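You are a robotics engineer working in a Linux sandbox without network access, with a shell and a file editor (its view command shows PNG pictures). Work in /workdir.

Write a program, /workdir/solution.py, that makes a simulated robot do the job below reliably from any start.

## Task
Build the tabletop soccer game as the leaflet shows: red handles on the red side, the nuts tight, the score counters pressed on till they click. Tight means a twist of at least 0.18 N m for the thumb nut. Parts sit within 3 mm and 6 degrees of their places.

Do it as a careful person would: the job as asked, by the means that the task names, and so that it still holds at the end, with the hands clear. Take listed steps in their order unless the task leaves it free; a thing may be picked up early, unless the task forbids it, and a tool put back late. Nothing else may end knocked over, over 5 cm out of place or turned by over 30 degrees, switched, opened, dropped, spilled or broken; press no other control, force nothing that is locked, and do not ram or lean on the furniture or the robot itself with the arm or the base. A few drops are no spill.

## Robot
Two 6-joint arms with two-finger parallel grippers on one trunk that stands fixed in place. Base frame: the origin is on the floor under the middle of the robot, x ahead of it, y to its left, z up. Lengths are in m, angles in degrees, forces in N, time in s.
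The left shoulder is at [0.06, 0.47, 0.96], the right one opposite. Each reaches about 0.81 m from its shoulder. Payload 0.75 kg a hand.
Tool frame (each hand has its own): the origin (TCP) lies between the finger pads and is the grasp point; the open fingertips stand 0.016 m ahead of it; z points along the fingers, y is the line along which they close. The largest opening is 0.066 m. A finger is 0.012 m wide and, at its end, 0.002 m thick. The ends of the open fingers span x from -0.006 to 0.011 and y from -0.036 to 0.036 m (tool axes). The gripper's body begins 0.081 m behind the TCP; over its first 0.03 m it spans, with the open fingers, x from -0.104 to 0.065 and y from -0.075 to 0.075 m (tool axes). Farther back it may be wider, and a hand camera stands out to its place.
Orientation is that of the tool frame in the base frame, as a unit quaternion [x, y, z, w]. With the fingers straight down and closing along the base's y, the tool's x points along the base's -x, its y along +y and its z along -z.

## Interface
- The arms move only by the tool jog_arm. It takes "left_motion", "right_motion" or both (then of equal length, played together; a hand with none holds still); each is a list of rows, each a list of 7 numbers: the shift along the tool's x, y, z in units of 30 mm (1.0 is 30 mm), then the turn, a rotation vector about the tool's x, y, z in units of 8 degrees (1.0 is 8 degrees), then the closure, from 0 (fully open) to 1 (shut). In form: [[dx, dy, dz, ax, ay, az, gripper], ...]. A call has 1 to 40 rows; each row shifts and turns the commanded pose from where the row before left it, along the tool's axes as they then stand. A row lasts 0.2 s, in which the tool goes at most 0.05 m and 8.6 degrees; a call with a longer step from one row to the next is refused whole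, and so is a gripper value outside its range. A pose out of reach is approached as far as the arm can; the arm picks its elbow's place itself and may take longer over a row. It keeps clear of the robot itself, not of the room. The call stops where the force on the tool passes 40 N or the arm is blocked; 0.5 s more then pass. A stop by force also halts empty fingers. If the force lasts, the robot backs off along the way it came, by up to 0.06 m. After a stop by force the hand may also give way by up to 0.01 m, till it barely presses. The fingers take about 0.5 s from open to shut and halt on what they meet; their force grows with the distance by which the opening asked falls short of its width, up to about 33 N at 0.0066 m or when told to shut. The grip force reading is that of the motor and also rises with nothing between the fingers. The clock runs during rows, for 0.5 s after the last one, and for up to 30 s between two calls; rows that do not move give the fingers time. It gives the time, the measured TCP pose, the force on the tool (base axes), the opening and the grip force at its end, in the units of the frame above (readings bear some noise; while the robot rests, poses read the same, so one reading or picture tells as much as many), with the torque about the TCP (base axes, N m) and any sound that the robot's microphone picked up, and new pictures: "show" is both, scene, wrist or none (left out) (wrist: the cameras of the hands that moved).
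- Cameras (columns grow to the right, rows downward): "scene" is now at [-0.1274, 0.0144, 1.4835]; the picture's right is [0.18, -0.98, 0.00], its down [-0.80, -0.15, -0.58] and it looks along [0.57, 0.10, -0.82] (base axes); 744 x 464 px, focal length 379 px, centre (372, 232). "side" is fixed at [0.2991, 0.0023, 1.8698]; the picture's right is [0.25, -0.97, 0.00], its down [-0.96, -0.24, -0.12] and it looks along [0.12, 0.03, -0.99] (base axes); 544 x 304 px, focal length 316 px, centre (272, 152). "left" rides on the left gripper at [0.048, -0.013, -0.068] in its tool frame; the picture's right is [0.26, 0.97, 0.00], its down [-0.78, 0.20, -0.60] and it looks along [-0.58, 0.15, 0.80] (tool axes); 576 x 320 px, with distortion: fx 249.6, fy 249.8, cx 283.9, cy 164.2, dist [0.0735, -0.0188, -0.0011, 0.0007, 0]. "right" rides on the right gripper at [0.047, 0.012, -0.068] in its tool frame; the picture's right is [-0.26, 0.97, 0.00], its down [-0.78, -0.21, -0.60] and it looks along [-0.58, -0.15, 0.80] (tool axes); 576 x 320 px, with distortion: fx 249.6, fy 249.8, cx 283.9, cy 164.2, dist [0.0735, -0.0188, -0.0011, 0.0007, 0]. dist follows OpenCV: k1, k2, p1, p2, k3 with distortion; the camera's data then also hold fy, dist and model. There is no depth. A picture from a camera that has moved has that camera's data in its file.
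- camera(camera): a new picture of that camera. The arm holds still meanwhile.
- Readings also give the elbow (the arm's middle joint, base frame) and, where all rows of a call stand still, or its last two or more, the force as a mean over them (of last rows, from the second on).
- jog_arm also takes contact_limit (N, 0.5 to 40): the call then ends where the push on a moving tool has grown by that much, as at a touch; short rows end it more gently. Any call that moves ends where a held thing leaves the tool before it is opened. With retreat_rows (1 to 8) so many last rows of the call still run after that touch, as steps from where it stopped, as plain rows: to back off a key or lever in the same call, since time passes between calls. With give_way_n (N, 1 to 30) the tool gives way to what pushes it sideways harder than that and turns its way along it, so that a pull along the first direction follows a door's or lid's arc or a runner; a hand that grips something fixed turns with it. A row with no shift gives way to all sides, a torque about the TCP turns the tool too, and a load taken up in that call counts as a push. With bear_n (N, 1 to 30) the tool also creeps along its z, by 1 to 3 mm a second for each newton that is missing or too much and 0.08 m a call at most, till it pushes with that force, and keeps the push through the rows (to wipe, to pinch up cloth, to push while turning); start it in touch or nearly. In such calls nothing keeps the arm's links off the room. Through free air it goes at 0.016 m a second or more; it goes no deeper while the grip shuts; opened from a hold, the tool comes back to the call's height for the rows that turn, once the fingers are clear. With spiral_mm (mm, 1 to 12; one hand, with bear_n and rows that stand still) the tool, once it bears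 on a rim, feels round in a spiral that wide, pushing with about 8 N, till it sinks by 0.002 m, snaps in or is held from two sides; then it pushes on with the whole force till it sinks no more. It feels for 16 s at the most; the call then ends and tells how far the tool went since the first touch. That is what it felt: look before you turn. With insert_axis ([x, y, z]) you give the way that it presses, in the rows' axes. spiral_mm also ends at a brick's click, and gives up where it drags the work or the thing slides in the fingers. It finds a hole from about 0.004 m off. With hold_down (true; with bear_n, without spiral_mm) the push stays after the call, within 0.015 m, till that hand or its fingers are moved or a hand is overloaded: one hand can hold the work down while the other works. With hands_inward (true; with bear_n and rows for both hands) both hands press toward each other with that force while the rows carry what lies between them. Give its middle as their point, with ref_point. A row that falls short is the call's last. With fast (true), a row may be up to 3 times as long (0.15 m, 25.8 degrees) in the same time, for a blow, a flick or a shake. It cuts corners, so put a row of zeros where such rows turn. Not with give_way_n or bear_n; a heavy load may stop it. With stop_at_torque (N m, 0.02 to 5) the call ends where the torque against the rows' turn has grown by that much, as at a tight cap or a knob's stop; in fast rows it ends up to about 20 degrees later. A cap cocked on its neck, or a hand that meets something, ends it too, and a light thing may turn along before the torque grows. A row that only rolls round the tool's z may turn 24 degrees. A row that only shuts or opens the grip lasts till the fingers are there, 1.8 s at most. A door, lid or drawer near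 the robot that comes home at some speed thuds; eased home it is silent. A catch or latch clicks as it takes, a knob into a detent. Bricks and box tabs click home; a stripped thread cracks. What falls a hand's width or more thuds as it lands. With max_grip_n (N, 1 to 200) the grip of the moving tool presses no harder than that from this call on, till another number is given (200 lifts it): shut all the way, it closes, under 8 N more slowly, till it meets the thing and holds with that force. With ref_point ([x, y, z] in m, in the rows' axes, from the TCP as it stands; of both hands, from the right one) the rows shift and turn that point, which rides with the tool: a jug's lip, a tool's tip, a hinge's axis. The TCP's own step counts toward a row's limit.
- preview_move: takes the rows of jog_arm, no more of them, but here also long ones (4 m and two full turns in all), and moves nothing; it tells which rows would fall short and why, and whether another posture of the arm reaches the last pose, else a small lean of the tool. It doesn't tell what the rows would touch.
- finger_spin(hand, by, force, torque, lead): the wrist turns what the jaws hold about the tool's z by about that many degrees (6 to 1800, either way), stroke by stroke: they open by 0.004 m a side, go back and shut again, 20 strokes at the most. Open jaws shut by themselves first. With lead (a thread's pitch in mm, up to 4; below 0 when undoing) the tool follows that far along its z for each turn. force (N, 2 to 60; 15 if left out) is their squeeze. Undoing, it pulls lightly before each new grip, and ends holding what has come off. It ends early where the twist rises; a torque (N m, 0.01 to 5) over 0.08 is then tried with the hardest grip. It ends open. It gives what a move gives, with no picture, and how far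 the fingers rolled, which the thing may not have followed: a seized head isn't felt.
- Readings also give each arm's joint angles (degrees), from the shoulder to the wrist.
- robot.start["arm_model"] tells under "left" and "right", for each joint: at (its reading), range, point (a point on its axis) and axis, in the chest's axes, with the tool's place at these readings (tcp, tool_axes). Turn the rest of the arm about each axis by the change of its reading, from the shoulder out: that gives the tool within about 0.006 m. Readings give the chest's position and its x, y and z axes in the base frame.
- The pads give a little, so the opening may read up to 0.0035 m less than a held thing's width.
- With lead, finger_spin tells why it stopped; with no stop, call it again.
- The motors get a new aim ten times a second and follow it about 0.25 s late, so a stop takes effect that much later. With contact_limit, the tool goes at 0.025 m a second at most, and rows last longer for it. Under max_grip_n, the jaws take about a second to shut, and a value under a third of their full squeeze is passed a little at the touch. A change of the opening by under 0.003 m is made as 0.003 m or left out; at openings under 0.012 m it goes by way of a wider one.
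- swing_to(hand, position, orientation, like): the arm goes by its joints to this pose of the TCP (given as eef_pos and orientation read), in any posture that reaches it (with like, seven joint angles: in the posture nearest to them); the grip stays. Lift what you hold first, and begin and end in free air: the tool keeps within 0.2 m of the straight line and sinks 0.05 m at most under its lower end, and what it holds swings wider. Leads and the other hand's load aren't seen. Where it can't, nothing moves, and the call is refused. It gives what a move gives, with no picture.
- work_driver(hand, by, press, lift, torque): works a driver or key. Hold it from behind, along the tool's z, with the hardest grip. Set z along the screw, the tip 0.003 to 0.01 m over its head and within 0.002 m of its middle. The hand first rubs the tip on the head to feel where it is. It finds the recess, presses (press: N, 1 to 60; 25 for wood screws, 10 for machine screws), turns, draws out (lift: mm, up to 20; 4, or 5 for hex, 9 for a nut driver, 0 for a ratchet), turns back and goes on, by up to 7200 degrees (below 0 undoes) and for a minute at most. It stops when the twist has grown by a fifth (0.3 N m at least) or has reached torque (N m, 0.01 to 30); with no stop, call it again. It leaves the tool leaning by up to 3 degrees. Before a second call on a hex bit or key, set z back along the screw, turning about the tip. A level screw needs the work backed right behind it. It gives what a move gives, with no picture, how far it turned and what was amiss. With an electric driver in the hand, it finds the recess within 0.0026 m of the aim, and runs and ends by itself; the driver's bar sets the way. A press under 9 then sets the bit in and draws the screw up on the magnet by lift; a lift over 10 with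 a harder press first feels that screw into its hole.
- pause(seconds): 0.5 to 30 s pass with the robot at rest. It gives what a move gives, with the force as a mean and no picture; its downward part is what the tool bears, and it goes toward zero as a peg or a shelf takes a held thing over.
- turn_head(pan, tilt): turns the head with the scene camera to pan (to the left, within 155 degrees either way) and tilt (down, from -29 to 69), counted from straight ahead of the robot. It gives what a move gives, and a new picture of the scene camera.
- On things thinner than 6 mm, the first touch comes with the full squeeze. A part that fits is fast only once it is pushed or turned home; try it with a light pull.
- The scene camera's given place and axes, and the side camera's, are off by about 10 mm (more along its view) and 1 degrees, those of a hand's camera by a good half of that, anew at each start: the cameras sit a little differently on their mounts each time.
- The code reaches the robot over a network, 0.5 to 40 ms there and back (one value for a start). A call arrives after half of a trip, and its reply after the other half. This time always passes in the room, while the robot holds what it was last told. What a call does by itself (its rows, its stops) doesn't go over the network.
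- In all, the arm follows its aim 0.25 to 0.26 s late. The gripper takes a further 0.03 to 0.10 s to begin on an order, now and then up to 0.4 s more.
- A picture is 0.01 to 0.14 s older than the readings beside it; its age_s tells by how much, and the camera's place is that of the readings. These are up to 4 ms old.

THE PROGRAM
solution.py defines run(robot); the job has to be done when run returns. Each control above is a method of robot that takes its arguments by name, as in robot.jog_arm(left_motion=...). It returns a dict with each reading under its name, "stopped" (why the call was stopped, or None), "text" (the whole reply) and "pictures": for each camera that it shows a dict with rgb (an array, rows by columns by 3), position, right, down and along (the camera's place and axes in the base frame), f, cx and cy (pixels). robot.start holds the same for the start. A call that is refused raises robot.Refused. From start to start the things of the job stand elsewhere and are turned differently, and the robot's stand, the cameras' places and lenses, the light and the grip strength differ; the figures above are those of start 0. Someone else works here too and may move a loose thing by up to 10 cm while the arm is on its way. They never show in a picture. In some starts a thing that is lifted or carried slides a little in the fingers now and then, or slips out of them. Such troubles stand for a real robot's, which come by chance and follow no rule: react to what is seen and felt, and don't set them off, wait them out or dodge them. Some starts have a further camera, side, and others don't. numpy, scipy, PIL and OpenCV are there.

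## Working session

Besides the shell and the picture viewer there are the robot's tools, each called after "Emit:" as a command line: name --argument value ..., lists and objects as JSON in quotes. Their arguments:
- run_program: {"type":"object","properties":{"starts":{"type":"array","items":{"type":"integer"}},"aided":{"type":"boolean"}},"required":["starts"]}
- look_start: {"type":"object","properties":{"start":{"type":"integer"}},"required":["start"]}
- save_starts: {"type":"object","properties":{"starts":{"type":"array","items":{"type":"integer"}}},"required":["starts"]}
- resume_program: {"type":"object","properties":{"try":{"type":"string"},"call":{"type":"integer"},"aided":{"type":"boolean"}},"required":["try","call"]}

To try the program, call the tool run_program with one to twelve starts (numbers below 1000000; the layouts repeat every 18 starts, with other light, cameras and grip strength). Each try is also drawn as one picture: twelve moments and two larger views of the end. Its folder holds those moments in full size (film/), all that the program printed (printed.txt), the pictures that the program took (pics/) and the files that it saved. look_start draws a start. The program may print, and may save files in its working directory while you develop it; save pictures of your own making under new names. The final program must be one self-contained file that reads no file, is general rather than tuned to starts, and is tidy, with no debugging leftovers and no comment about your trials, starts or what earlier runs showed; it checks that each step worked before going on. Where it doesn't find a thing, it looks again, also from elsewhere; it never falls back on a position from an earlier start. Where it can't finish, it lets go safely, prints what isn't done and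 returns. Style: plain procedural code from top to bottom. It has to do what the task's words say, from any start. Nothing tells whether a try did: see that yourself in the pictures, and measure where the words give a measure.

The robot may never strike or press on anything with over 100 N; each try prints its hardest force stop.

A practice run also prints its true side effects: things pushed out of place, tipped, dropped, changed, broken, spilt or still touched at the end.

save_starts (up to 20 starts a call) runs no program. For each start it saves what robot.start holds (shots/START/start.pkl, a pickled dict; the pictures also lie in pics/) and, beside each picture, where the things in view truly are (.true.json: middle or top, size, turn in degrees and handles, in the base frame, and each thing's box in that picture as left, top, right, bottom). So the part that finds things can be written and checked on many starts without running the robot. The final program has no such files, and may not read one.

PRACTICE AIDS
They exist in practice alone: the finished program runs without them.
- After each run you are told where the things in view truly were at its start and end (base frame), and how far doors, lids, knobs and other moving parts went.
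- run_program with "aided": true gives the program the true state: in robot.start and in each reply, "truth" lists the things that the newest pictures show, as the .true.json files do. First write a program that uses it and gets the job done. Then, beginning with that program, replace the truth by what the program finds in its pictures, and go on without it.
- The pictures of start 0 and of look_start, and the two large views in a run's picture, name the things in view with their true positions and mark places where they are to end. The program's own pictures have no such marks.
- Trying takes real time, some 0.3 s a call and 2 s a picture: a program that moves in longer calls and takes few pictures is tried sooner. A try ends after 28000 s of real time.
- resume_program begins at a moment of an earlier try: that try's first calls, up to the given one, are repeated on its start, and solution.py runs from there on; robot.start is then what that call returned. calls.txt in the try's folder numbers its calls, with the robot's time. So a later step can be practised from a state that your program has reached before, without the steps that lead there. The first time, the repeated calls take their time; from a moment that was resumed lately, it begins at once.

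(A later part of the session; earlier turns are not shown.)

```bash
cd /workdir && cat src/c_vision.py
```

```text
# ---------------------------------------------------------------- pictures

def view_of(picture):
    """A picture without distortion, with its camera's matrix K and given pose T."""
    K = np.array([[picture["f"], 0, picture["cx"]], [0, picture.get("fy", picture["f"]), picture["cy"]], [0, 0, 1.0]])
    rgb = picture["rgb"].astype(np.float32)
    hidden = np.zeros(rgb.shape[:2], bool)
    if "dist" in picture:
        u, v = cv2.initUndistortRectifyMap(K, np.array(picture["dist"]), None, K, rgb.shape[1::-1], cv2.CV_32F)
        rgb = cv2.remap(rgb, u, v, cv2.INTER_CUBIC, borderMode=cv2.BORDER_REPLICATE).clip(0, 255)
        hidden = (u < 2) | (v < 2) | (u > rgb.shape[1] - 3) | (v > rgb.shape[0] - 3)
    hidden[:2] = hidden[-2:] = hidden[:, :2] = hidden[:, -2:] = True
    left, _, right = np.linalg.svd(np.c_[picture["right"], picture["down"], picture["along"]])
    return dict(K=K, rgb=rgb, hidden=hidden, T=pose(picture["position"], left @ right), white=np.ones(3), layers={})


def project(view, points):
    """Pixels of points in the camera's frame."""
    K = view["K"]
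    return points[..., :2] / np.maximum(points[..., 2:], 1e-3) * K[[0, 1], [0, 1]] + K[:2, 2]


def rays_of(view, pixels):
    K, pixels = view["K"], np.asarray(pixels, float)
    return np.concatenate([(pixels - K[:2, 2]) / K[[0, 1], [0, 1]], np.ones(pixels.shape[:-1] + (1,))], -1)


def on_plane(view, pixels, z):
    """Where the pixels' rays meet the level plane at height z."""
    d = rays_of(view, pixels) @ view["T"][:3, :3].T
    return view["T"][:3, 3] + d * (z - view["T"][2, 3]) / np.minimum(d[..., 2:], -1e-3)


def at_pixels(image, pixels, *layer):
    u = np.clip(pixels[..., 0] + 0.5, 0, image.shape[-1] - 1).astype(int)
    v = np.clip(pixels[..., 1] + 0.5, 0, image.shape[-2] - 1).astype(int)
    return image[layer + (v, u)]


def between_pixels(image, pixels):
    pixels = pixels.astype(np.float32)
    return cv2.remap(image, pixels[..., 0], pixels[..., 1], cv2.INTER_LINEAR, borderMode=cv2.BORDER_REPLICATE)


def white_of(views):
    """A camera's colour cast, from the grey table top."""
    greys = [np.ones((20, 3))]
    for view in views:
        rgb = cv2.blur(view["rgb"], (5, 5))[::4, ::4]
        spots = on_plane(view, np.mgrid[:view["rgb"].shape[0]:4, :view["rgb"].shape[1]:4][::-1].transpose(1, 2, 0), TABLE)
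        top = rgb.max(2)
        grey = (top > 70) & (top < 245) & (rgb.min(2) > 0.72 * top) & ~view["hidden"][::4, ::4]
        grey &= (np.abs(spots[..., 0] - 0.55) < 0.25) & (np.abs(spots[..., 1]) < 0.6)
        greys.append(rgb[grey] / rgb[grey].mean(1, keepdims=True))
    return np.median(np.vstack(greys), 0)


def colour_maps(view):
    """For each of COLOURS, how much each pixel looks like it (0 to 1)."""
    rgb = cv2.GaussianBlur(view["rgb"], (0, 0), 0.6) / view["white"].astype(np.float32) / 255 + 0.01
    hue, sat, value = cv2.split(cv2.cvtColor(rgb, cv2.COLOR_RGB2HSV))
    hue = (hue + 60) % 360 - 60

    def band(a, b, c, d):
        return ramp(hue, a, b) * ramp(hue, d, c) * ramp(value, 0.06, 0.14)

    return [band(-30, -15, 8, 15) * ramp(sat, 0.35, 0.55),
            band(185, 200, 235, 255) * ramp(sat, 0.25, 0.42),
            band(35, 41, 60, 70) * ramp(sat, 0.52, 0.66),
            band(65, 85, 150, 170) * ramp(sat, 0.2, 0.38),
            band(8, 14, 27, 33) * ramp(sat, 0.4, 0.55),
            band(22, 29, 46, 56) * ramp(sat, 0.2, 0.32) * ramp(sat, 0.7, 0.58),
            band(15, 28, 60, 75) * ramp(sat, 0.04, 0.1) * ramp(sat, 0.38, 0.26) * ramp(value, 0.22, 0.38),
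            ramp(value, 0.42, 0.22) * ramp(sat * value, 0.11, 0.05),
            np.zeros_like(hue)]


def layers(view, blur):
    """The colour maps and the edge strength in eight directions (0 to 255), smeared over about `blur` pixels."""
    if 0 not in view["layers"]:
        smooth = cv2.GaussianBlur(np.sqrt(view["rgb"] + 10), (0, 0), 0.7)
        gx, gy = cv2.Sobel(smooth, -1, 1, 0) / 8, cv2.Sobel(smooth, -1, 0, 1) / 8
        xx, yy, xy = (gx * gx).sum(2), (gy * gy).sum(2), (gx * gy).sum(2)
        strength = ramp(np.sqrt(xx + yy), 0.12, 0.6)
        angle = np.arctan2(2 * xy, xx - yy) / 2
        maps = colour_maps(view) + [strength * np.cos(angle - k * np.pi / 8) ** 8 for k in range(8)]
        view["layers"][0] = [(255 * layer).astype(np.uint8) for layer in maps]
    if blur not in view["layers"]:
        shown = ~view["hidden"]
        gains = [1] * len(COLOURS) + [0.75 + 0.5 * blur] * 8
        view["layers"][blur] = np.array([cv2.convertScaleAbs(cv2.GaussianBlur(layer * shown, (0, 0), blur), alpha=gain) * shown
                                         for layer, gain in zip(view["layers"][0], gains)])
    return view["layers"][blur]


def shade(view, mask, points, value):
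    """Paints the convex shape of points (camera frame) into a mask."""
    if points[:, 2].min() > 0.01:
        cv2.fillConvexPoly(mask, cv2.convexHull(np.rint(project(view, points)).astype(np.int32)), value)


def in_sight(view, points, blockers):
    """Which points (camera frame) lie in the open picture and behind none of the blockers (solid, pose in the camera)."""
    clear = (points[:, 2] > 0.02) & ~at_pixels(view["hidden"], project(view, points))
    for model, C in blockers:
        if clear.any():
            clear[clear] = cast(model, C, points[clear] / points[clear, 2:])[0] > points[clear, 2] - 1.5 * MM
    return clear


def outline(view, model, C, blockers=(), most=500):
    """The solid's visible edge points: places (its own frame), normals in the picture, and the colours on both sides."""
    sight = model["p"] - inverse(C)[:3, 3]
    front1, front2 = (model["n1"] * sight).sum(1) < 0, (model["n2"] * sight).sum(1) < 0
    crease = (model["n1"] * model["n2"]).sum(1) < 0.75
    chosen = np.flatnonzero((front1 != front2) | (front1 & crease))
    chosen = chosen[in_sight(view, apply(C, model["p"][chosen]), ())]
    if len(chosen) > 2 * most:
        chosen = chosen[np.linspace(0, len(chosen) - 1, 2 * most).astype(int)]
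    points = apply(C, model["p"][chosen])
    pixels = project(view, points)
    along = project(view, points + model["tangent"][chosen] @ C[:3, :3].T * 1e-4) - pixels
    normals = np.c_[-along[:, 1], along[:, 0]] / (length(along)[:, None] + 1e-12)
    depth1, colour1, face1 = cast(model, C, rays_of(view, pixels - 0.25 * normals))
    depth2, colour2, face2 = cast(model, C, rays_of(view, pixels + 0.25 * normals))
    real = np.abs(np.minimum(depth1, depth2) - points[:, 2]) < MM + 0.006 * points[:, 2]
    real &= (colour1 != colour2) | ((face1 * face2).sum(1) < 0.75)
    real[real] = in_sight(view, points[real], blockers)
    return model["p"][chosen[real]], normals[real], colour1[real], colour2[real]


def template(view, model, C, blockers=(), most=150):
    """Points of the solid (its own frame) with the layer that each should show, and weights."""
    places, normals, colour1, colour2 = outline(view, model, C, blockers, most)
    if len(places) < 8:
        return None
    points = apply(C, places)
    pixels = project(view, points)
    low, high = pixels.min(0), pixels.max(0)
    spots = rays_of(view, low + (high - low) * (np.arange(2 * most)[:, None] * [0.7548777, 0.5698403] % 1))
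    depth, colour, _ = cast(model, C, spots)
    inner = (colour >= 0) & (colour != COLOURS.index("other"))
    spots, colour = spots[inner] * depth[inner, None], colour[inner]
    inner = in_sight(view, spots, blockers)
    spots, colour = spots[inner], colour[inner]
    border = colour1 != colour2
    direction = np.round(np.arctan2(normals[:, 1], normals[:, 0]) / (np.pi / 8)).astype(int) % 8
    edge_weight = np.where(border, 1, 0.4)
    parts = [(points, len(COLOURS) + direction, 0.5 * edge_weight / edge_weight.sum()),
             (spots, colour, np.full(len(spots), 0.3 / max(len(spots), 1)))]
    share = 0.2 / max(((colour1 >= 0) & border).sum() + ((colour2 >= 0) & border).sum(), 1)
    for own, side in ((colour1, -1), (colour2, 1)):
        k = border & (own >= 0)
        for sign in (1, -1):
            beside = rays_of(view, pixels[k] + 1.5 * side * sign * normals[k]) * points[k, 2:]
            parts.append((beside, own[k], np.full(k.sum(), sign * share)))
    points, layer, weight = (np.concatenate(column) for column in zip(*parts))
    return apply(inverse(C), points), layer, weight


def rating(view, pattern, poses, blur):
    """How well the template fits at each pose (in the camera): about 0.8 for a clean match, 0.2 for none."""
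    places, layer, weight = pattern
    stack = layers(view, blur)
    _, rows, columns = stack.shape
    lenses = ((view["K"] + [[0, 0, 0.5], [0, 0, 0.5], [0, 0, 0]]) @ poses[:, :3]).astype(np.float32)
    points = np.vstack([places.T, np.ones(len(places))]).astype(np.float32)
    fits = []
    for part in np.array_split(lenses, len(lenses) // 200 + 1):
        depth = np.maximum(part[:, 2] @ points, 1e-3)
        u = (part[:, 0] @ points / depth).clip(0, columns - 1).astype(np.int32)
        v = (part[:, 1] @ points / depth).clip(0, rows - 1).astype(np.int32)
        fits.append(stack.take(v * columns + u + (layer * rows * columns).astype(np.int32)) @ weight.astype(np.float32))
    return np.concatenate(fits) / 255


def search(view, model, T, spread, blockers=(), tries=500, rounds=2):
    """The best matching pose near T; the matrix `spread` turns unit noise into nudges."""
    eye = inverse(view["T"])
    blockers = [(m, eye @ B) for m, B in blockers]
    random = np.random.default_rng(0)
    middle, cover, best = np.zeros(6), np.eye(6), 0.0
    scale = view["K"][0, 0] * MM / max((eye @ T)[2, 3], 0.05)
    blurs = [b for b in (8, 4, 2) if b <= 0.6 * scale * spread[0, 0]] + [1]
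    for blur in blurs:
        pattern = template(view, model, eye @ nudged(T, spread @ middle), blockers)
        if pattern is None:
            return T, 0.0
        for _ in range(rounds):
            x = middle + random.standard_normal((tries, 6)) @ np.linalg.cholesky(cover).T
            x[0] = middle
            fit = rating(view, pattern, eye @ nudged(T, x @ spread.T), blur)
            top = np.argsort(0.002 * (x * x).sum(1) - fit)[:tries // 20]
            middle, best = x[top[0]], fit[top[0]]
            cover = 1.3 * (x[top] - middle).T @ (x[top] - middle) / len(top) + 0.1 * cover
    return nudged(T, spread @ middle), best


def nearest_edges(view, pixels, normals, colour1, colour2, reach):
    """How far along its normal the picture's edge lies from each pixel, and how clear it is."""
    steps = np.arange(-reach - 1.5, reach + 1.51, 0.5)
    lines = pixels[:, None] + steps[:, None] * normals[:, None]
    sideways = np.c_[normals[:, 1], -normals[:, 0]][:, None]
    profile = sum(between_pixels(view["rgb"], lines + k * sideways) for k in (-1, 0, 1)) / 3
    change = length(profile[:, 4:] - profile[:, :-4])
    stack, steps = layers(view, 1), steps[2:-2]
    agreement = 0
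    for colour, sign in ((colour1, -1), (colour2, 1)):
        shown = at_pixels(stack, lines, colour[:, None]) / 255 * ((colour >= 0) & (colour1 != colour2))[:, None]
        agreement = agreement + sign * (shown[:, 4:] - shown[:, :-4])
    peak = (change > np.roll(change, 1, 1)) & (change >= np.roll(change, -1, 1)) & (change > 8)
    peak[:, [0, -1]] = False
    peak &= ~at_pixels(view["hidden"], lines[:, 2:-2])
    merit = peak * np.sqrt(np.minimum(change, 80)) * np.exp(1.5 * agreement - (steps / reach) ** 2)
    row, best = np.arange(len(pixels)), merit.argmax(1).clip(1, len(steps) - 2)
    a, b, c = change[row, best - 1], change[row, best], change[row, best + 1]
    offset = steps[best] + 0.25 * (a - c) / np.minimum(a - 2 * b + c, -1e-6)
    return offset, np.where(merit.max(1) > 0, np.minimum(b / 30, 1), 0)


def edge_terms(view, model, T, blockers, reach):
    """Edge offsets (pixels), their weights and how they change with a nudge of T."""
    eye = inverse(view["T"])
    places, normals, colour1, colour2 = outline(view, model, eye @ T, [(m, eye @ B) for m, B in blockers])
    if not len(places):
        return np.zeros((0, 6)), np.zeros(0), np.zeros(0)
    points = apply(eye @ T, places)
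    pixels = project(view, points)
    offset, weight = nearest_edges(view, pixels, normals, colour1, colour2, reach)
    pull = np.c_[normals, -(normals * points[:, :2]).sum(1) / points[:, 2]] * view["K"][0, 0] / points[:, 2:]
    pull = pull @ eye[:3, :3]
    _, cell, crowd = np.unique((pixels // 6) @ [1, 4096], return_inverse=True, return_counts=True)
    weight = weight * np.where(colour1 == colour2, 0.5, 1) / crowd[cell]
    return np.c_[pull * MM, np.cross(places @ T[:3, :3].T, pull) * DEG], offset, weight


def refine(views, model, T, spread, blockers=(), expected=None, reaches=(3, 2, 1.5, 1.5)):
    """Fits the solid's edges to the pictures. Gives the pose, the share of edges met and the pose's information matrix."""
    expected = T if expected is None else expected
    prior = np.linalg.inv(spread @ spread.T)
    for reach in reaches:
        J, offset, clarity = (np.concatenate(c) for c in zip(*[edge_terms(v, model, T, blockers, reach) for v in views]))
        if len(offset) < 8:
            return T, 0.0, prior
        x, back = np.zeros(6), nudge_between(T, expected)
        for width in (reach, 0.6 * reach, 0.4 * reach, 0.4 * reach):
            weight = 2 * clarity / (1 + ((offset - J @ x) / width) ** 2) ** 2
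            information = J.T @ (J * weight[:, None]) + prior
            x = np.linalg.solve(information, J.T @ (weight * offset) + prior @ back)
        met = np.mean((np.abs(offset - J @ x) < 0.8) & (clarity > 0))
        T = nudged(T, x)
    return T, met, information
```

```bash
cd /workdir && cat src/d_parts.py src/e_seeing.py
```

```text
# ---------------------------------------------------------------- the parts of the game (mm)

def bead(radius, half_length, axis, at):
    return lathe([(half_length * np.sin(a), radius * np.cos(a)) for a in np.array([-70, -25, 25, 70]) * DEG], axis, at, 10)


def box_solid():
    """+x is the blue end and +y the blue side."""
    pieces = [("brown", block(-167, 167, -87, 87, 0, 8)), ("green", block(-125, 125, -75, 75, 7, 8.05)),
              ("other", block(-0.8, 0.8, -75, 75, 7, 8.1))]
    for s, colour in ((1, "blue"), (-1, "red")):
        pieces += [("other", block(s * 87.5, s * 125, -35, 35, 7, 8.1)), (colour, block(s * 89, s * 123.5, -33.5, 33.5, 7, 8.15)),
                   (colour, block(-133, 133, s * 76, s * 87.1, 16, 39)), ("yellow", block(-137, 137, s * 75, s * 87, 8, 50.4))]
        cuts = [-137, -95, -32, 32, 95, 137]
        for k in range(5):
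            left, right = k > 0, k < 4
            a, b = cuts[k] + 4.6 * left, cuts[k + 1] - 4.6 * right
            side = [(a, 49), (a, 60.4), (a + 3 * left, 66.4), (b - 3 * right, 66.4), (b, 60.4), (b, 49)]
            pieces.append(("yellow", prism(side, 1, s * 75, s * 87)))
        for t in (1, -1):
            pieces += [("yellow", block(s * a, s * b, t * c, t * d, 8, 66.4))
                       for a, b, c, d in ((125, 137, 41, 76), (125, 128.5, 36, 42), (133.3, 137, 36, 42))]
            pieces.append(("other", lathe([(65, 2.8), (87.5, 2.8), (88.5, 2)], at=(s * 125, t * 80.8, 0), sides=10)))
    return solid(pieces)


def goal_solid(colour):
    """Open toward -x, with a tongue on each side and two pegs on its roof."""
    pieces = [(colour, block(0, 38, -35, 35, 58, 64)), (colour, block(35, 38, -35, 35, 0, 63)),
              ("other", block(34.8, 37, -31, 31, 0.05, 58))]
    for s in (1, -1):
        pieces += [(colour, block(0, 38, s * 31, s * 35, 0, 63)), (colour, block(4, 8, s * 34, s * 40, 0, 58)),
                   (colour, lathe([(63, 3), (70.5, 3), (71, 2.5)], at=(19, s * 17, 0), sides=12))]
    return solid(pieces)


def rod_solid(colour, players):
    """The shaft lies along y, with the handle at -y."""
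    pieces = [("black", lathe([(-109, 4), (111, 4)], 1, sides=12)),
              (colour, lathe([(-108, 9.6), (-142, 10.3), (-151, 8.8), (-154, 5.8)], 1, sides=12))]
    pieces += [("black", lathe([(y - 4, 7), (y + 4, 7)], 1, sides=12)) for y in (-55, 55)]
    for y in players:
        pieces += [("other", bead(6, 6, 2, (0, y, 14))), (colour, block(-5.5, 5.5, y - 8, y + 8, -10, 9)),
                   ("other", block(-5.3, 5.3, y - 7.9, y + 7.9, -21, -9)), (colour, block(-2.7, 2.7, y - 4.5, y + 4.5, -34, -20)),
                   ("black", block(-4, 4, y - 6.5, y + 6.5, -42, -33))]
    return solid(pieces)


def rail_solid():
    return solid([("brown", block(-139, 139, -10, 10, 0, 12))]
                 + [("other", lathe([(-0.05, 3.9), (12.05, 3.9)], at=(x, 0, 0), sides=12)) for x in (-125, 125)])


def nut_solid():
    return solid([("black", lathe([(4, 13.5), (15, 13.5)])), ("black", lathe([(0, 8), (5, 8)], sides=12)),
                  ("other", lathe([(-0.05, 3.4), (15.05, 3.4)], sides=12))])


def counter_solid(colour):
    pieces = [("cream", block(-8, 8, -30, 30, 0, 9))] + [(colour, bead(7.3, 4.2, 1, (0, k * 9.2, 20))) for k in range(-2, 3)]
    for s in (1, -1):
        pieces += [("cream", block(-8, 8, s * 26, s * 30, 8, 28)), ("other", lathe([(-0.05, 3.6), (9.05, 3.6)], at=(0, s * 17, 0), sides=10))]
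    return solid(pieces)


def board_solid():
    return solid([("tan", block(-130, 130, -165, 165, 0, 8))] + [("tan", block(25, 125, y - 5, y + 5, 7, 16)) for y in (-75, 75)], 4)


def rack_solid():
    return solid([("tan", block(-115, 115, -150, 150, 0, 8))] + [("tan", block(-108, 108, y - 5, y + 5, 7, 64)) for y in (-71, 89)], 4)


def finger_section(z, width):
    """The corners of one finger's cross-section at this place along the tool, with the fingers `width` apart."""
    k = (16 - z) / 36
    return np.array([[x, width / MM / 2 + y, z] for x in (-2.5 - 12.4 * k, 7.5 + 7.5 * k) for y in (3.45 * k, min(1.5 + 15.8 * k, 42))])


def finger_pieces(width, back):
    return [("black", np.vstack([finger_section(16, width), finger_section(back, width)]) * [1, s, 1]) for s in (1, -1)]


def resting(model, turns):
    """The poses in which the solid, turned in these ways, lies on the plane z = 0."""
    return [shift(z=-apply(R, np.vstack(model["corners"]))[:, 2].min()) @ R for R in turns]


THINGS = {}


def add_thing(name, kind, model, colour, anchor, grain, rests, **more):
    """A thing shows `colour` at its point `anchor`, and is searched for on a grid of `grain` mm. T is its pose, once seen."""
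    corners = np.vstack(model["corners"])
    THINGS[name] = dict(name=name, kind=kind, model=model, colour=COLOURS.index(colour), anchor=np.array(anchor) * MM, grain=grain,
                        rests=rests, corners=corners, middle=(corners.min(0) + corners.max(0)) / 2, T=None, fitted=False, **more)


def list_things():
    THINGS.clear()
    level = np.eye(4)
    add_thing("box", "box", box_solid(), "green", (0, 0, 8), 12, [level])
    add_thing("board", "tray", board_solid(), "tan", (0, 0, 8), 14, [level])
    add_thing("rack", "tray", rack_solid(), "tan", (0, -110, 8), 14, [level])
    for colour in ("red", "blue"):
        model = goal_solid(colour)
        add_thing(colour + " goal", "goal", model, colour, (19, 0, 61), 6,
                  resting(model, [level, turn("y", 90), turn("y", -90), turn("x", 86), turn("x", -86)]))
    for role, players in (("striker", (-30, 30)), ("keeper", (0,))):
        for colour in ("red", "blue"):
            model = rod_solid(colour, players)
            add_thing("%s %s rod" % (colour, role), "rod", model, colour, (0, -130, 0), 6,
                      [shift(z=50 * MM)] + resting(model, [turn("x", 14), turn("y", 90), turn("y", -90)]))
    for number in (1, 2):
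        model = rail_solid()
        add_thing("rail %d" % number, "rail", model, "brown", (0, 0, 6), 6, resting(model, [level, turn("x", 90)]))
    for colour in ("red", "blue"):
        model = counter_solid(colour)
        add_thing(colour + " counter", "counter", model, colour, (0, 0, 20), 4, resting(model, [level, turn("y", 90), turn("y", 180)]))
    for number in (1, 2, 3, 4):
        model = nut_solid()
        add_thing("nut %d" % number, "nut", model, "black", (0, 0, 9), 4, resting(model, [turn("y", a) for a in (0, 42, 90, 180)]))


def middle_of(thing, T=None):
    return apply(thing["T"] if T is None else T, thing["middle"])


def levelled(T):
    return shift(*T[:2, 3], TABLE) @ turn("z", yaw_of(T))


def others(*but):
    """The things whose places on the table are known."""
    return [thing for thing in THINGS.values() if thing["T"] is not None and not any(thing is b for b in but)]


def is_fixture(thing):
    return thing["fitted"] or thing["kind"] in ("box", "tray")


def fixtures(*but):
    return [thing for thing in others(*but) if is_fixture(thing)]


def loose(*but):
    return [thing for thing in others(*but) if not is_fixture(thing)]


def blockers(things):
    return [(thing["model"], thing["T"]) for thing in things]


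def doubt(thing, T, mm):
    """A spread for the thing's pose (a matrix): shifts, and turns about its own axes, that move it by about `mm`."""
    radii = np.array([length(np.delete(thing["corners"] - thing["middle"], k, 1)).max() for k in range(3)])
    spread = np.eye(6) * mm
    spread[3:, 3:] = T[:3, :3] * np.minimum(mm * MM / radii / DEG, [20, 20, 0.1 if thing["kind"] == "nut" else 20])
    return spread


# ---------------------------------------------------------------- a map of heights over the table

CELL = 2 * MM
MAP_CORNER, MAP_SIZE = np.array([0.1, -0.8]), (400, 850)


def cells_of(points):
    index = np.rint((points[..., :2] - MAP_CORNER) / CELL).astype(int)
    return index[..., 0].clip(0, MAP_SIZE[0] - 1), index[..., 1].clip(0, MAP_SIZE[1] - 1)


def heights_of(things):
    heights = np.full(MAP_SIZE, TABLE, np.float32)
    for thing in things:
        if thing.get("mapped") is not thing["T"]:
            i, j = cells_of(apply(thing["T"], thing["corners"]))
            patch = np.s_[i.min():i.max() + 1, j.min():j.max() + 1]
            spots = MAP_CORNER + CELL * np.moveaxis(np.mgrid[patch], 0, -1)
            above = np.r_[middle_of(thing)[:2], TABLE + 20]
            rays = np.c_[(spots.reshape(-1, 2) - above[:2]) / 20, -np.ones(spots[..., 0].size)]
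            depth = cast(thing["model"], shift(*-above) @ thing["T"], rays)[0]
            thing.update(mapped=thing["T"], patch=patch, top=(above[2] - depth).reshape(spots.shape[:2]))
        heights[thing["patch"]] = np.maximum(heights[thing["patch"]], thing["top"])
    return heights


def widened(heights, mm):
    size = 2 * round(mm * MM / CELL) + 1
    return cv2.dilate(heights, cv2.getStructuringElement(cv2.MORPH_ELLIPSE, (size, size)))


# ---------------------------------------------------------------- finding things

TABLE_RIM = 12 * MM
LEAST_FIT = dict(box=0.5, tray=0.45, goal=0.52, rod=0.3, rail=0.45, counter=0.33, nut=0.43)


def nearest_blur(pixels):
    return min((1, 2, 4, 8), key=lambda blur: abs(np.log(blur / pixels)))


def without_others(view, thing):
    """The view with blanks for the other loose things, and for whatever has the thing's colour on the fixed ones."""
    blank = np.zeros(view["hidden"].shape, np.uint8)
    for other in fixtures(thing) + loose(thing):
        for colour, corners in zip(other["model"]["colours"], other["model"]["corners"]):
            if other["kind"] != "tray" or thing["kind"] == "tray":
                shade(view, blank, apply(inverse(view["T"]) @ other["T"], corners), int(colour == thing["colour"] or not is_fixture(other)))
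    layers(view, 1)
    return dict(view, hidden=view["hidden"] | (blank > 0), layers={0: view["layers"][0]})


def guesses(view, thing, spots):
    """Rough poses at which the thing might rest with its anchor over one of the spots, best first."""
    eye, grain = inverse(view["T"]), thing["grain"] * MM
    hiding = [(other["model"], eye @ other["T"]) for other in fixtures(thing)]
    distance = np.median(apply(eye, spots)[:, 2])
    blur = nearest_blur(0.7 * grain * view["K"][0, 0] / distance)
    coloured = layers(view, blur)[thing["colour"]]
    if thing["kind"] == "tray":
        coloured = cv2.dilate(coloured, np.ones((6 * blur, 6 * blur)))
    found = []
    for rank, rest in enumerate(thing["rests"]):
        anchor = apply(rest, thing["anchor"])
        seeds = spots + UP * anchor[2]
        seeds = seeds[at_pixels(coloured, project(view, apply(eye, seeds))) > 64]
        seeds = seeds[in_sight(view, apply(eye, seeds + UP * 3 * MM), hiding if thing["kind"] != "tray" else ())]
        radius = length(apply(rest, thing["corners"])[:, :2] - anchor[:2]).max()
        count = int(np.ceil(30 * DEG * radius / (1.5 * grain)))
        fine_turns = (np.arange(count) - (count - 1) / 2) * 30 / count
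        regions = np.floor(seeds[:, :2] / (0.3 * distance)) @ [1, 1000]
        for region in np.unique(regions):
            group = seeds[regions == region]
            for yaw in range(0, 360, 30):
                about = turn("z", yaw) @ shift(*-anchor) @ rest
                pattern = template(view, thing["model"], eye @ pose(group.mean(0)) @ about, most=50)
                if pattern is not None:
                    poses = (pose(group)[:, None] @ turn("z", fine_turns) @ about).reshape(-1, 4, 4)
                    fit = rating(view, pattern, eye @ poses, blur)
                    found.append((fit.max(), poses[fit.argmax()], 0.03 * (rank > 0)))
    return [(T, handicap) for _, T, handicap in sorted(found, key=lambda item: item[2] - item[0])]


def find(view, thing, near=None, within=0.04):
    """The pose at which the thing fits the picture best, anywhere on the table or near a point, and how well it fits."""
    grain = thing["grain"] * MM
    if near is None:
        spots = np.mgrid[STATE["front"]:STATE["front"] + 0.5:grain, STATE["right"] + 0.03:STATE["left"] - 0.03:grain, :1].reshape(3, -1).T
    else:
        spots = np.mgrid[-within:within:grain, -within:within:grain, :1].reshape(3, -1).T + near
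    spots[:, 2] = heights_of(fixtures(thing))[cells_of(spots)]
    view = without_others(view, thing)
    tried, best = [], (None, 0.0)
    for T, handicap in guesses(view, thing, spots):
        outline_points = apply(T, thing["corners"])
        if all(np.abs(outline_points - before).max() > 2.5 * grain for before in tried):
            tried.append(outline_points)
            spread = doubt(thing, T, 0.7 * thing["grain"])
            spread[2] *= min(1, 0.2 / (view["T"][2, 3] - TABLE))
            T, fit = search(view, thing["model"], T, spread, blockers(fixtures(thing)), tries=300)
            best = max(best, (T, fit - handicap), key=lambda item: item[1])
            if len(tried) == 8:
                break
    if thing["kind"] == "box" and best[0] is not None:
        eye, ends = inverse(view["T"]), [best[0], best[0] @ turn("z", 180)]
        best = max(ends, key=lambda T: rating(view, template(view, thing["model"], eye @ T, most=1500), (eye @ T)[None], 1)), best[1]
    return best


def find_table(view):
    """Notes the table's near and side edges, where the bright top gives way to the dark below."""
    spots = np.moveaxis(np.mgrid[0.1:0.7:2 * MM, -0.9:1.1:2 * MM, TABLE:TABLE + 1], 0, -1)[:, :, 0]
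    grey = between_pixels(view["rgb"], project(view, apply(inverse(view["T"]), spots))).min(2)
    ahead = np.median(grey[:, 275:700], 1)
    front = np.argmax((ahead[10:] - ahead[:-10])[:190]) + 5
    across = np.median(grey[front + 10:front + 110], 0)
    rise = across[10:] - across[:-10]
    STATE.update(front=spots[front, 0, 0] + TABLE_RIM, right=spots[0, np.argmax(rise[:330]) + 5, 1],
                 left=spots[0, np.argmin(rise[700:]) + 705, 1])


def scene_view():
    """A new picture of the head's camera, which stays aimed at the table."""
    view = view_of(STATE["robot"].camera(camera="scene")["pictures"]["scene"])
    view["T"] = STATE.get("head camera", view["T"])
    view["white"] = white_of([view])
    return view


def correct_head_camera(view):
    """Corrects the given pose of the head's camera by the box, whose pose the hands' cameras have measured."""
    box = THINGS["box"]
    spread = np.diag([8, 8, 8, 0.8, 0.8, 0.8])
    spread[:3, 3:] = np.cross(np.eye(3), box["T"][:3, 3] - view["T"][:3, 3]).T * 0.8 * DEG / MM
    seen, _ = find(view, box, box["T"][:3, 3], 0.07)
    seen, _ = search(view, box["model"], pose(seen[:3, 3], box["T"][:3, :3]), spread / 4)
    seen, _, _ = refine([view], box["model"], seen, spread, expected=box["T"])
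    STATE["head camera"] = view["T"] = box["T"] @ inverse(seen) @ view["T"]


def survey(view):
    """Checks in a picture of the whole table where the things are, and searches for those that have moved."""
    for thing in others():
        if not thing["fitted"]:
            spread = doubt(thing, thing["T"], 3)
            T, fit = search(without_others(view, thing), thing["model"], thing["T"], spread, blockers(fixtures(thing)), tries=200)
            if fit < LEAST_FIT[thing["kind"]] - 0.05 or length((middle_of(thing, T) - middle_of(thing))[:2]) > 0.015:
                thing["T"] = None
    for thing in THINGS.values():
        if thing["T"] is None:
            T, fit = find(view, thing)
            if fit > LEAST_FIT[thing["kind"]]:
                thing["T"] = T
```

```bash
cd /workdir && cat src/f_moving.py src/g_box.py
```

```text
# ---------------------------------------------------------------- keeping clear of things

def gripper_points():
    """Points on the shut fingers (with the side that each opens to) and on the gripper's body."""
    sections = [finger_section(z, 0) for z in (16, 12, 7, 1, -6, -14, -23, -33, -45, -58, -70)]
    finger = np.vstack(sections + [(s[[0, 1]] + s[[2, 3]]) / 2 for s in sections[3:]])
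    plate = [(x, y, z) for x in (-40, -20, 0, 20, 40) for y in range(-75, 76, 25) for z in (-81, -111) if z == -81 or abs(x) == 40]
    motor = [(x, y, z) for x in (-104, -82, -60) for y in (-25, 0, 25) for z in (-83, -115, -145)]
    camera = [(x, y, z) for x in (32, 48, 65) for y in (-30, -10, 10, 30) for z in (-60, -85)]
    wrist = lathe([(-140, 45), (-175, 45), (-210, 45), (-245, 45)], sides=8)
    return (np.vstack([finger, finger * [1, -1, 1]]) * MM, np.repeat([[0, 1, 0], [0, -1, 0]], len(finger), 0),
            np.vstack([plate, motor, camera, wrist]) * MM)


FINGER_POINTS, FINGER_SIDES, BODY_POINTS = gripper_points()


def obstacles(*but):
    """Height maps with three widths of margin. The widest also shuts off the back of the table, where the leaflet stands."""
    heights = heights_of(others(*but))
    wide = widened(heights, 12)
    wide[cells_of(np.array([STATE["front"] + 0.44, 0]))[0]:] = TABLE + 0.32
    return widened(heights, 2), widened(heights, 6), wide


def gap(heights, tools, points):
    """How high the lowest of the points stays over the map, for each tool pose."""
    gaps = [np.zeros(0)]
    for part in np.array_split(tools, len(tools) // 400 + 1):
        spots = apply(part, points)
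        gaps.append((spots[..., 2] - heights[cells_of(spots)]).min(-1))
    return np.concatenate(gaps)


def fingers_at(width):
    return FINGER_POINTS + FINGER_SIDES * width / 2


def held_pose(hand):
    return tool_pose(hand) @ ARMS[hand]["grip"]


def travel(hand, T):
    """Takes the tool to T: up as far as is needed, across by the joints, and down."""
    arm, here, wide = ARMS[hand], tool_pose(hand), obstacles()[2]
    points = np.vstack([BODY_POINTS, fingers_at(opening(hand))])
    if arm["holds"] is not None:
        points = np.vstack([points, apply(arm["grip"], arm["holds"]["model"]["p"][::12])])
    routes = []
    for level in np.arange(min(here[2, 3], T[2, 3]), max(here[2, 3], T[2, 3], 1.0) + 0.01, 0.01):
        A, B = raised(here, max(level - here[2, 3], 0)), raised(T, max(level - T[2, 3], 0))
        across = sweep(hand, A, B)
        routes.append((min(gap(wide, arm_pose(hand, sweep(hand, A, B, 3)), points).min(), 0.018), -level, A, across, B))
    _, _, A, across, B = max(routes, key=lambda route: route[:2])
    follow({hand: np.vstack([joints_for(hand, line(here, A, 0.02)), across - arm["offsets"], joints_for(hand, line(B, T, 0.02))])})


def park(hand):
    """Moves the hand out of the way of the other hand and of the scene camera."""
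    spot = shift(0.3, 0.5 * SIDE[hand], 1.05) @ pointing(0, 0)
    if length(tool_pose(hand)[:3, 3] - spot[:3, 3]) > 0.03:
        travel(hand, spot)


def other_hand(hand):
    return HANDS[hand == "left"]


# ---------------------------------------------------------------- looking with the hands' cameras

def hide_fingers(view, mount, width):
    mask = np.zeros(view["hidden"].shape, np.uint8)
    for _, corners in finger_pieces(width, -50):
        shade(view, mask, apply(inverse(mount), corners * MM), 1)
    return view["hidden"] | (cv2.dilate(mask, np.ones((7, 7))) > 0)


def wrist_picture(hand):
    """A new picture of the hand's camera, with the joint readings that belong to it."""
    command({hand: [ARMS[hand]["aim"]]}, show="wrist")
    view = view_of(STATE["reply"]["pictures"][hand])
    view["joints"] = arm_joints(hand, view["T"] @ inverse(ARMS[hand]["given mount"]))
    return view


def wrist_view(hand):
    arm, view = ARMS[hand], wrist_picture(hand)
    view["tool"] = arm_pose(hand, view["joints"] + arm["offsets"])
    view.update(T=view["tool"] @ arm["mount"], white=arm["white"], hidden=hide_fingers(view, arm["mount"], opening(hand)))
    return view


def viewpoints(hand, target, points, distances, but=()):
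    """Tool poses whose camera has the target beside the fingers, with a cost that grows where the points don't show."""
    arm = ARMS[hand]
    heading, tilt, roll, distance = (g.ravel() for g in np.meshgrid(range(0, 360, 30), (0, 15, 30, 45), range(0, 360, 30), distances))
    R = pointing(heading, tilt, roll)
    ray = rays_of(arm["lens"], [arm["lens"]["K"][0, 2], 70])
    spot = apply(arm["mount"], distance[:, None] * ray / length(ray))
    tools = pose(target - (R[:, :3, :3] @ spot[..., None])[..., 0]) @ R
    cost = 2 * strain(hand, tools) + 4 * distance
    usable = np.isfinite(cost) & ((tilt > 0) | (heading == 0))
    usable[usable] = gap(obstacles()[2], tools[usable], np.vstack([BODY_POINTS, fingers_at(OPEN)])) > 0.025
    tools, cost = tools[usable], cost[usable]
    cameras = tools @ arm["mount"]
    sight = cameras[:, None, :3, 3] - points
    steps = points[:, None] + sight[:, :, None] * np.linspace(0.04, 0.6, 20)[:, None]
    unseen = (heights_of(others(*but))[cells_of(steps)] > steps[..., 2]).any(-1)
    unseen |= at_pixels(hide_fingers(arm["lens"], arm["mount"], OPEN), project(arm["lens"], apply(inverse(cameras), points)))
    slope = np.arccos(sight[..., 2].mean(1) / length(sight.mean(1))) / DEG
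    way = np.abs(arm_joints(hand, tools) - read_joints(hand)).max(1)
    return tools, cost + 5 * unseen.mean(1) + ((slope - 22) / 25) ** 2 + way / 500


def sample_points(thing):
    marks = thing["model"]["p"]
    return apply(thing["T"], marks[np.linspace(0, len(marks) - 1, 24).astype(int)])


# ---------------------------------------------------------------- calibration: joint offsets and camera mounts

def adjust(sightings, finger_poses):
    """Finds the joints' offsets, the cameras' mounts and the box's pose that agree best with what the cameras saw."""
    box, start = THINGS["box"], THINGS["box"]["T"]

    def unpack(x):
        arms = {hand: (y[:6], nudged(ARMS[hand]["given mount"], y[6:])) for hand, y in zip(HANDS, (x[:12], x[12:24]))}
        return arms, nudged(shift(*start[:2, 3], TABLE) @ turn("z", yaw_of(start)), [x[24], x[25], 0, 0, 0, x[26]])

    def misses(x):
        arms, B = unpack(x)
        return np.array([nudge_between(B, arm_pose(hand, q + arms[hand][0]) @ arms[hand][1] @ C) for hand, q, C in sightings])

    def residuals(x):
        fingers = [nudge_between(np.eye(4), unpack(x)[0][hand][1] @ C) / [0.2, 0.2, 0.5, 0.4, 0.4, 0.1] for hand, C in finger_poses.items()]
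        usual = np.tile([2] * 6 + [10] * 3 + [0.7] * 3, 2)
        return np.r_[(misses(x) / [0.7, 0.7, 0.7, 0.2, 0.2, 0.15]).ravel(), np.ravel(fingers), x[:24] / usual, x[24:] / 50]

    x = least_squares(residuals, np.zeros(27), loss="soft_l1", ftol=1e-4).x
    arms, box["T"] = unpack(x)
    for hand in HANDS:
        ARMS[hand]["offsets"], ARMS[hand]["mount"] = arms[hand]
    return length(misses(x)[:, :3])


def varied_views(hand, count=7):
    """Pictures of the box from postures that differ as much as they can."""
    box = THINGS["box"]
    tools, cost = viewpoints(hand, middle_of(box) + [0, 0.03 * SIDE[hand], 0], sample_points(box), (0.2, 0.25), [box])
    tools = tools[(cost < cost.min() + 2.5) & (tools[:, 2, 3] > TABLE + 0.15)]
    joints = arm_joints(hand, tools) / [15, 15, 25, 30, 25, 80]
    chosen = [length(joints - joints.mean(0)).argmin()]
    while len(chosen) < count:
        chosen.append(length(joints[:, None] - joints[chosen]).min(1).argmax())
    views = []
    for k in sorted(chosen, key=lambda k: joints[k, 5]):
        travel(hand, tools[k])
        views.append(wrist_picture(hand))
    park(hand)
    return views


def calibrate():
    """The readings are some degrees off. Pictures of the box and of the fingers show by how much. True if they agree."""
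    box, sightings, finger_poses = THINGS["box"], [], {}
    fingers = solid(finger_pieces(OPEN, -20), 1)
    for hand in HANDS:
        arm, views = ARMS[hand], varied_views(hand)
        blend = dict(views[0], rgb=np.mean([view["rgb"] for view in views], 0), T=arm["given mount"], layers={})
        spread = np.diag([8, 8, 8, 0.6, 0.6, 0.6])
        T = refine([blend], fingers, search(blend, fingers, np.eye(4), spread, rounds=3)[0], spread, expected=np.eye(4))[0]
        finger_poses[hand] = inverse(blend["T"]) @ T
        arm["mount"] = inverse(finger_poses[hand])
        for view in views:
            view.update(T=arm_pose(hand, view["joints"] + arm["offsets"]) @ arm["mount"], hidden=hide_fingers(view, arm["mount"], OPEN))
        arm["white"] = white_of(views)
        while views:
            view = views.pop()
            view.update(T=arm_pose(hand, view["joints"] + arm["offsets"]) @ arm["mount"], white=arm["white"])
            spread = np.diag([15, 15, 8, 2, 2, 3])
            T, fit = search(view, box["model"], box["T"], spread, rounds=3)
            T, met, _ = refine([view], box["model"], T, spread)
            if fit > 0.5 and met > 0.6:
                sightings.append((hand, view["joints"], inverse(view["T"]) @ T))
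                misses = adjust(sightings, finger_poses)
    return all(sum(miss < 2.5 for miss, sighting in zip(misses, sightings) if sighting[0] == hand) >= 5 for hand in HANDS) if sightings else False


# ---------------------------------------------------------------- bringing the box within reach

STUDS = np.array([[x, y, 78] for x in (-125, 125) for y in (-80.8, 80.8)]) * MM
BOX_RIM = np.array([[x, y, 0] for x in np.linspace(-167, 167, 23) for y in np.linspace(-87, 87, 13) if abs(x) == 167 or abs(y) == 87]) * MM


def stud_distances(boxes):
    """For each hand, pose of the box and stud: how far the stud is from the shoulder."""
    return np.array([length((apply(boxes, STUDS) - shoulder(hand))[..., :2]) for hand in HANDS])


def box_ways():
    """Ways (stacks of poses) to places where the box lies across the robot's front, clear of other things; the best first."""
    box = THINGS["box"]
    room = cv2.distanceTransform((heights_of(others(box)) < TABLE + MM).astype(np.uint8), cv2.DIST_L2, 5) * CELL

    def crowding(poses, overhang):
        rim = apply(poses, BOX_RIM)
        edges = np.minimum(rim[..., 0] - STATE["front"] + overhang, STATE["front"] + 0.42 - rim[..., 0])
        return np.square(ramp(np.minimum(room[cells_of(rim)], edges + 0.02), 0.02, 0)).max(-1)

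    start = np.r_[box["T"][:2, 3], yaw_of(box["T"])]
    ends = np.array([[x, y, start[2] + wrapped(across + skew - start[2])] for x in STATE["front"] + np.arange(0.08, 0.25, 0.005)
                     for y in np.arange(-0.05, 0.25, 0.01) for across in (-90, 90) for skew in (-16, -8, 0, 8, 16)])
    poses = shift(ends[:, 0], ends[:, 1], TABLE) @ turn("z", ends[:, 2])
    cost = 8 * crowding(poses, 0) + 40 * np.maximum(stud_distances(poses).min(0).max(-1) - 0.54, 0) + 2 * np.abs(ends[:, 1])
    cost += 2 * length(ends[:, :2] - start[:2]) + np.abs(ends[:, 2] - start[2]) / 200 + 2 * np.abs(np.cos(ends[:, 2] * DEG))
    u = np.linspace(0, 1, 31)[:, None]
    bends = np.mgrid[-0.06:0.061:0.015, -0.06:0.061:0.015, :1].reshape(3, -1).T
    ways = []
    for k in np.argsort(cost)[:24]:
        shares = np.stack([np.c_[u ** p, u ** q, u ** r] for p, q, r in ((1, 1, 1), (2, 1, 1), (3, 3, 1), (1, 3, 1), (1, 1, 2))])
        tracks = (start + shares * (ends[k] - start))[:, None] + np.sin(np.pi * u) * bends[:, None]
        tracks = tracks.reshape(-1, len(u), 3)
        poses = shift(tracks[..., 0], tracks[..., 1], TABLE) @ turn("z", tracks[..., 2])
        left, right = stud_distances(poses).max(2)
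        stretch = np.maximum(left, right[:, ::-1]).min(1)
        effort = 20 * crowding(poses, 0.04).mean(1) + 3 * length(np.diff(tracks[..., :2], axis=1)).sum(1) + 2 * ramp(stretch, 0.64, 0.74)
        ways.append((cost[k] + effort.min(), poses[effort.argmin()]))
    return sorted(ways, key=lambda way: way[0])


def stud_holds(way):
    """Each hand's tool poses, holding a stud of its own, as far along the way as the arms can go, and how awkward that is."""
    studs, wide, tools, costs = apply(way, STUDS), obstacles(THINGS["box"])[2], {}, {}
    for hand in HANDS:
        outward = studs - shoulder(hand)
        heading = np.arctan2(outward[..., 1], outward[..., 0]) / DEG
        tools[hand] = pose(studs) @ pointing(heading, np.arange(0, 46, 5.0)[:, None, None]) @ shift(-2.5 * MM, 0, -11 * MM)
        cost = strain(hand, tools[hand]) + np.linspace(0, 0.5, 10)[:, None, None]
        cost += 5 * ramp(gap(wide, tools[hand].reshape(-1, 4, 4), BODY_POINTS), 0.015, 0).reshape(cost.shape)
        costs[hand] = np.maximum.accumulate(cost, 1)
    apart = np.minimum.accumulate(studs[:, :, None, 1] - studs[:, None, :, 1]) > 0.08
    total = costs["left"].min(0)[:, :, None] + costs["right"].min(0)[:, None, :] + np.linspace(15, 0, len(way))[:, None, None]
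    total = np.where(apart, total + 50 * (0.3 - length(STUDS[:, None] - STUDS)), np.inf)
    last, *chosen = np.unravel_index(total.argmin(), total.shape)
    return total.min(), {hand: tools[hand][costs[hand][:, last, k].argmin(), :last + 1, k] for hand, k in zip(HANDS, chosen)}


def drag_box(way, holds):
    """Takes the box by two studs and slides it along the way. The shoulders' swing is soft, so its command is made to lead."""
    for hand in HANDS:
        set_opening(hand, 0.03)
        travel(hand, raised(holds[hand][0], 0.03))
        settle(hand, holds[hand][0], 1.5)
    for hand in HANDS:
        set_opening(hand, 0)
    lead = {hand: np.zeros(6) for hand in HANDS}
    for k in [*range(1, len(holds["left"])), -1, -1]:
        if min(opening(hand) for hand in HANDS) < 0.002:
            break
        wanted = {hand: joints_for(hand, holds[hand][k]) for hand in HANDS}
        follow({hand: [wanted[hand] + lead[hand]] for hand in HANDS}, rest=False, free=False)
        for hand in HANDS:
            lead[hand][0] = np.clip(0.8 * (lead[hand] + wanted[hand] - read_joints(hand))[0], -6, 6)
        THINGS["box"]["T"] = way[:len(holds["left"])][k]
    for hand in HANDS:
        relax(hand)
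    for hand in HANDS:
        set_opening(hand, 0.03)
    for hand in HANDS:
        park(hand)


def plan_drag():
    options = [(cost, way, *stud_holds(way)) for cost, way in box_ways()]
    _, way, _, holds = min(options, key=lambda option: option[0] + 0.3 * option[2])
    return way, holds
```

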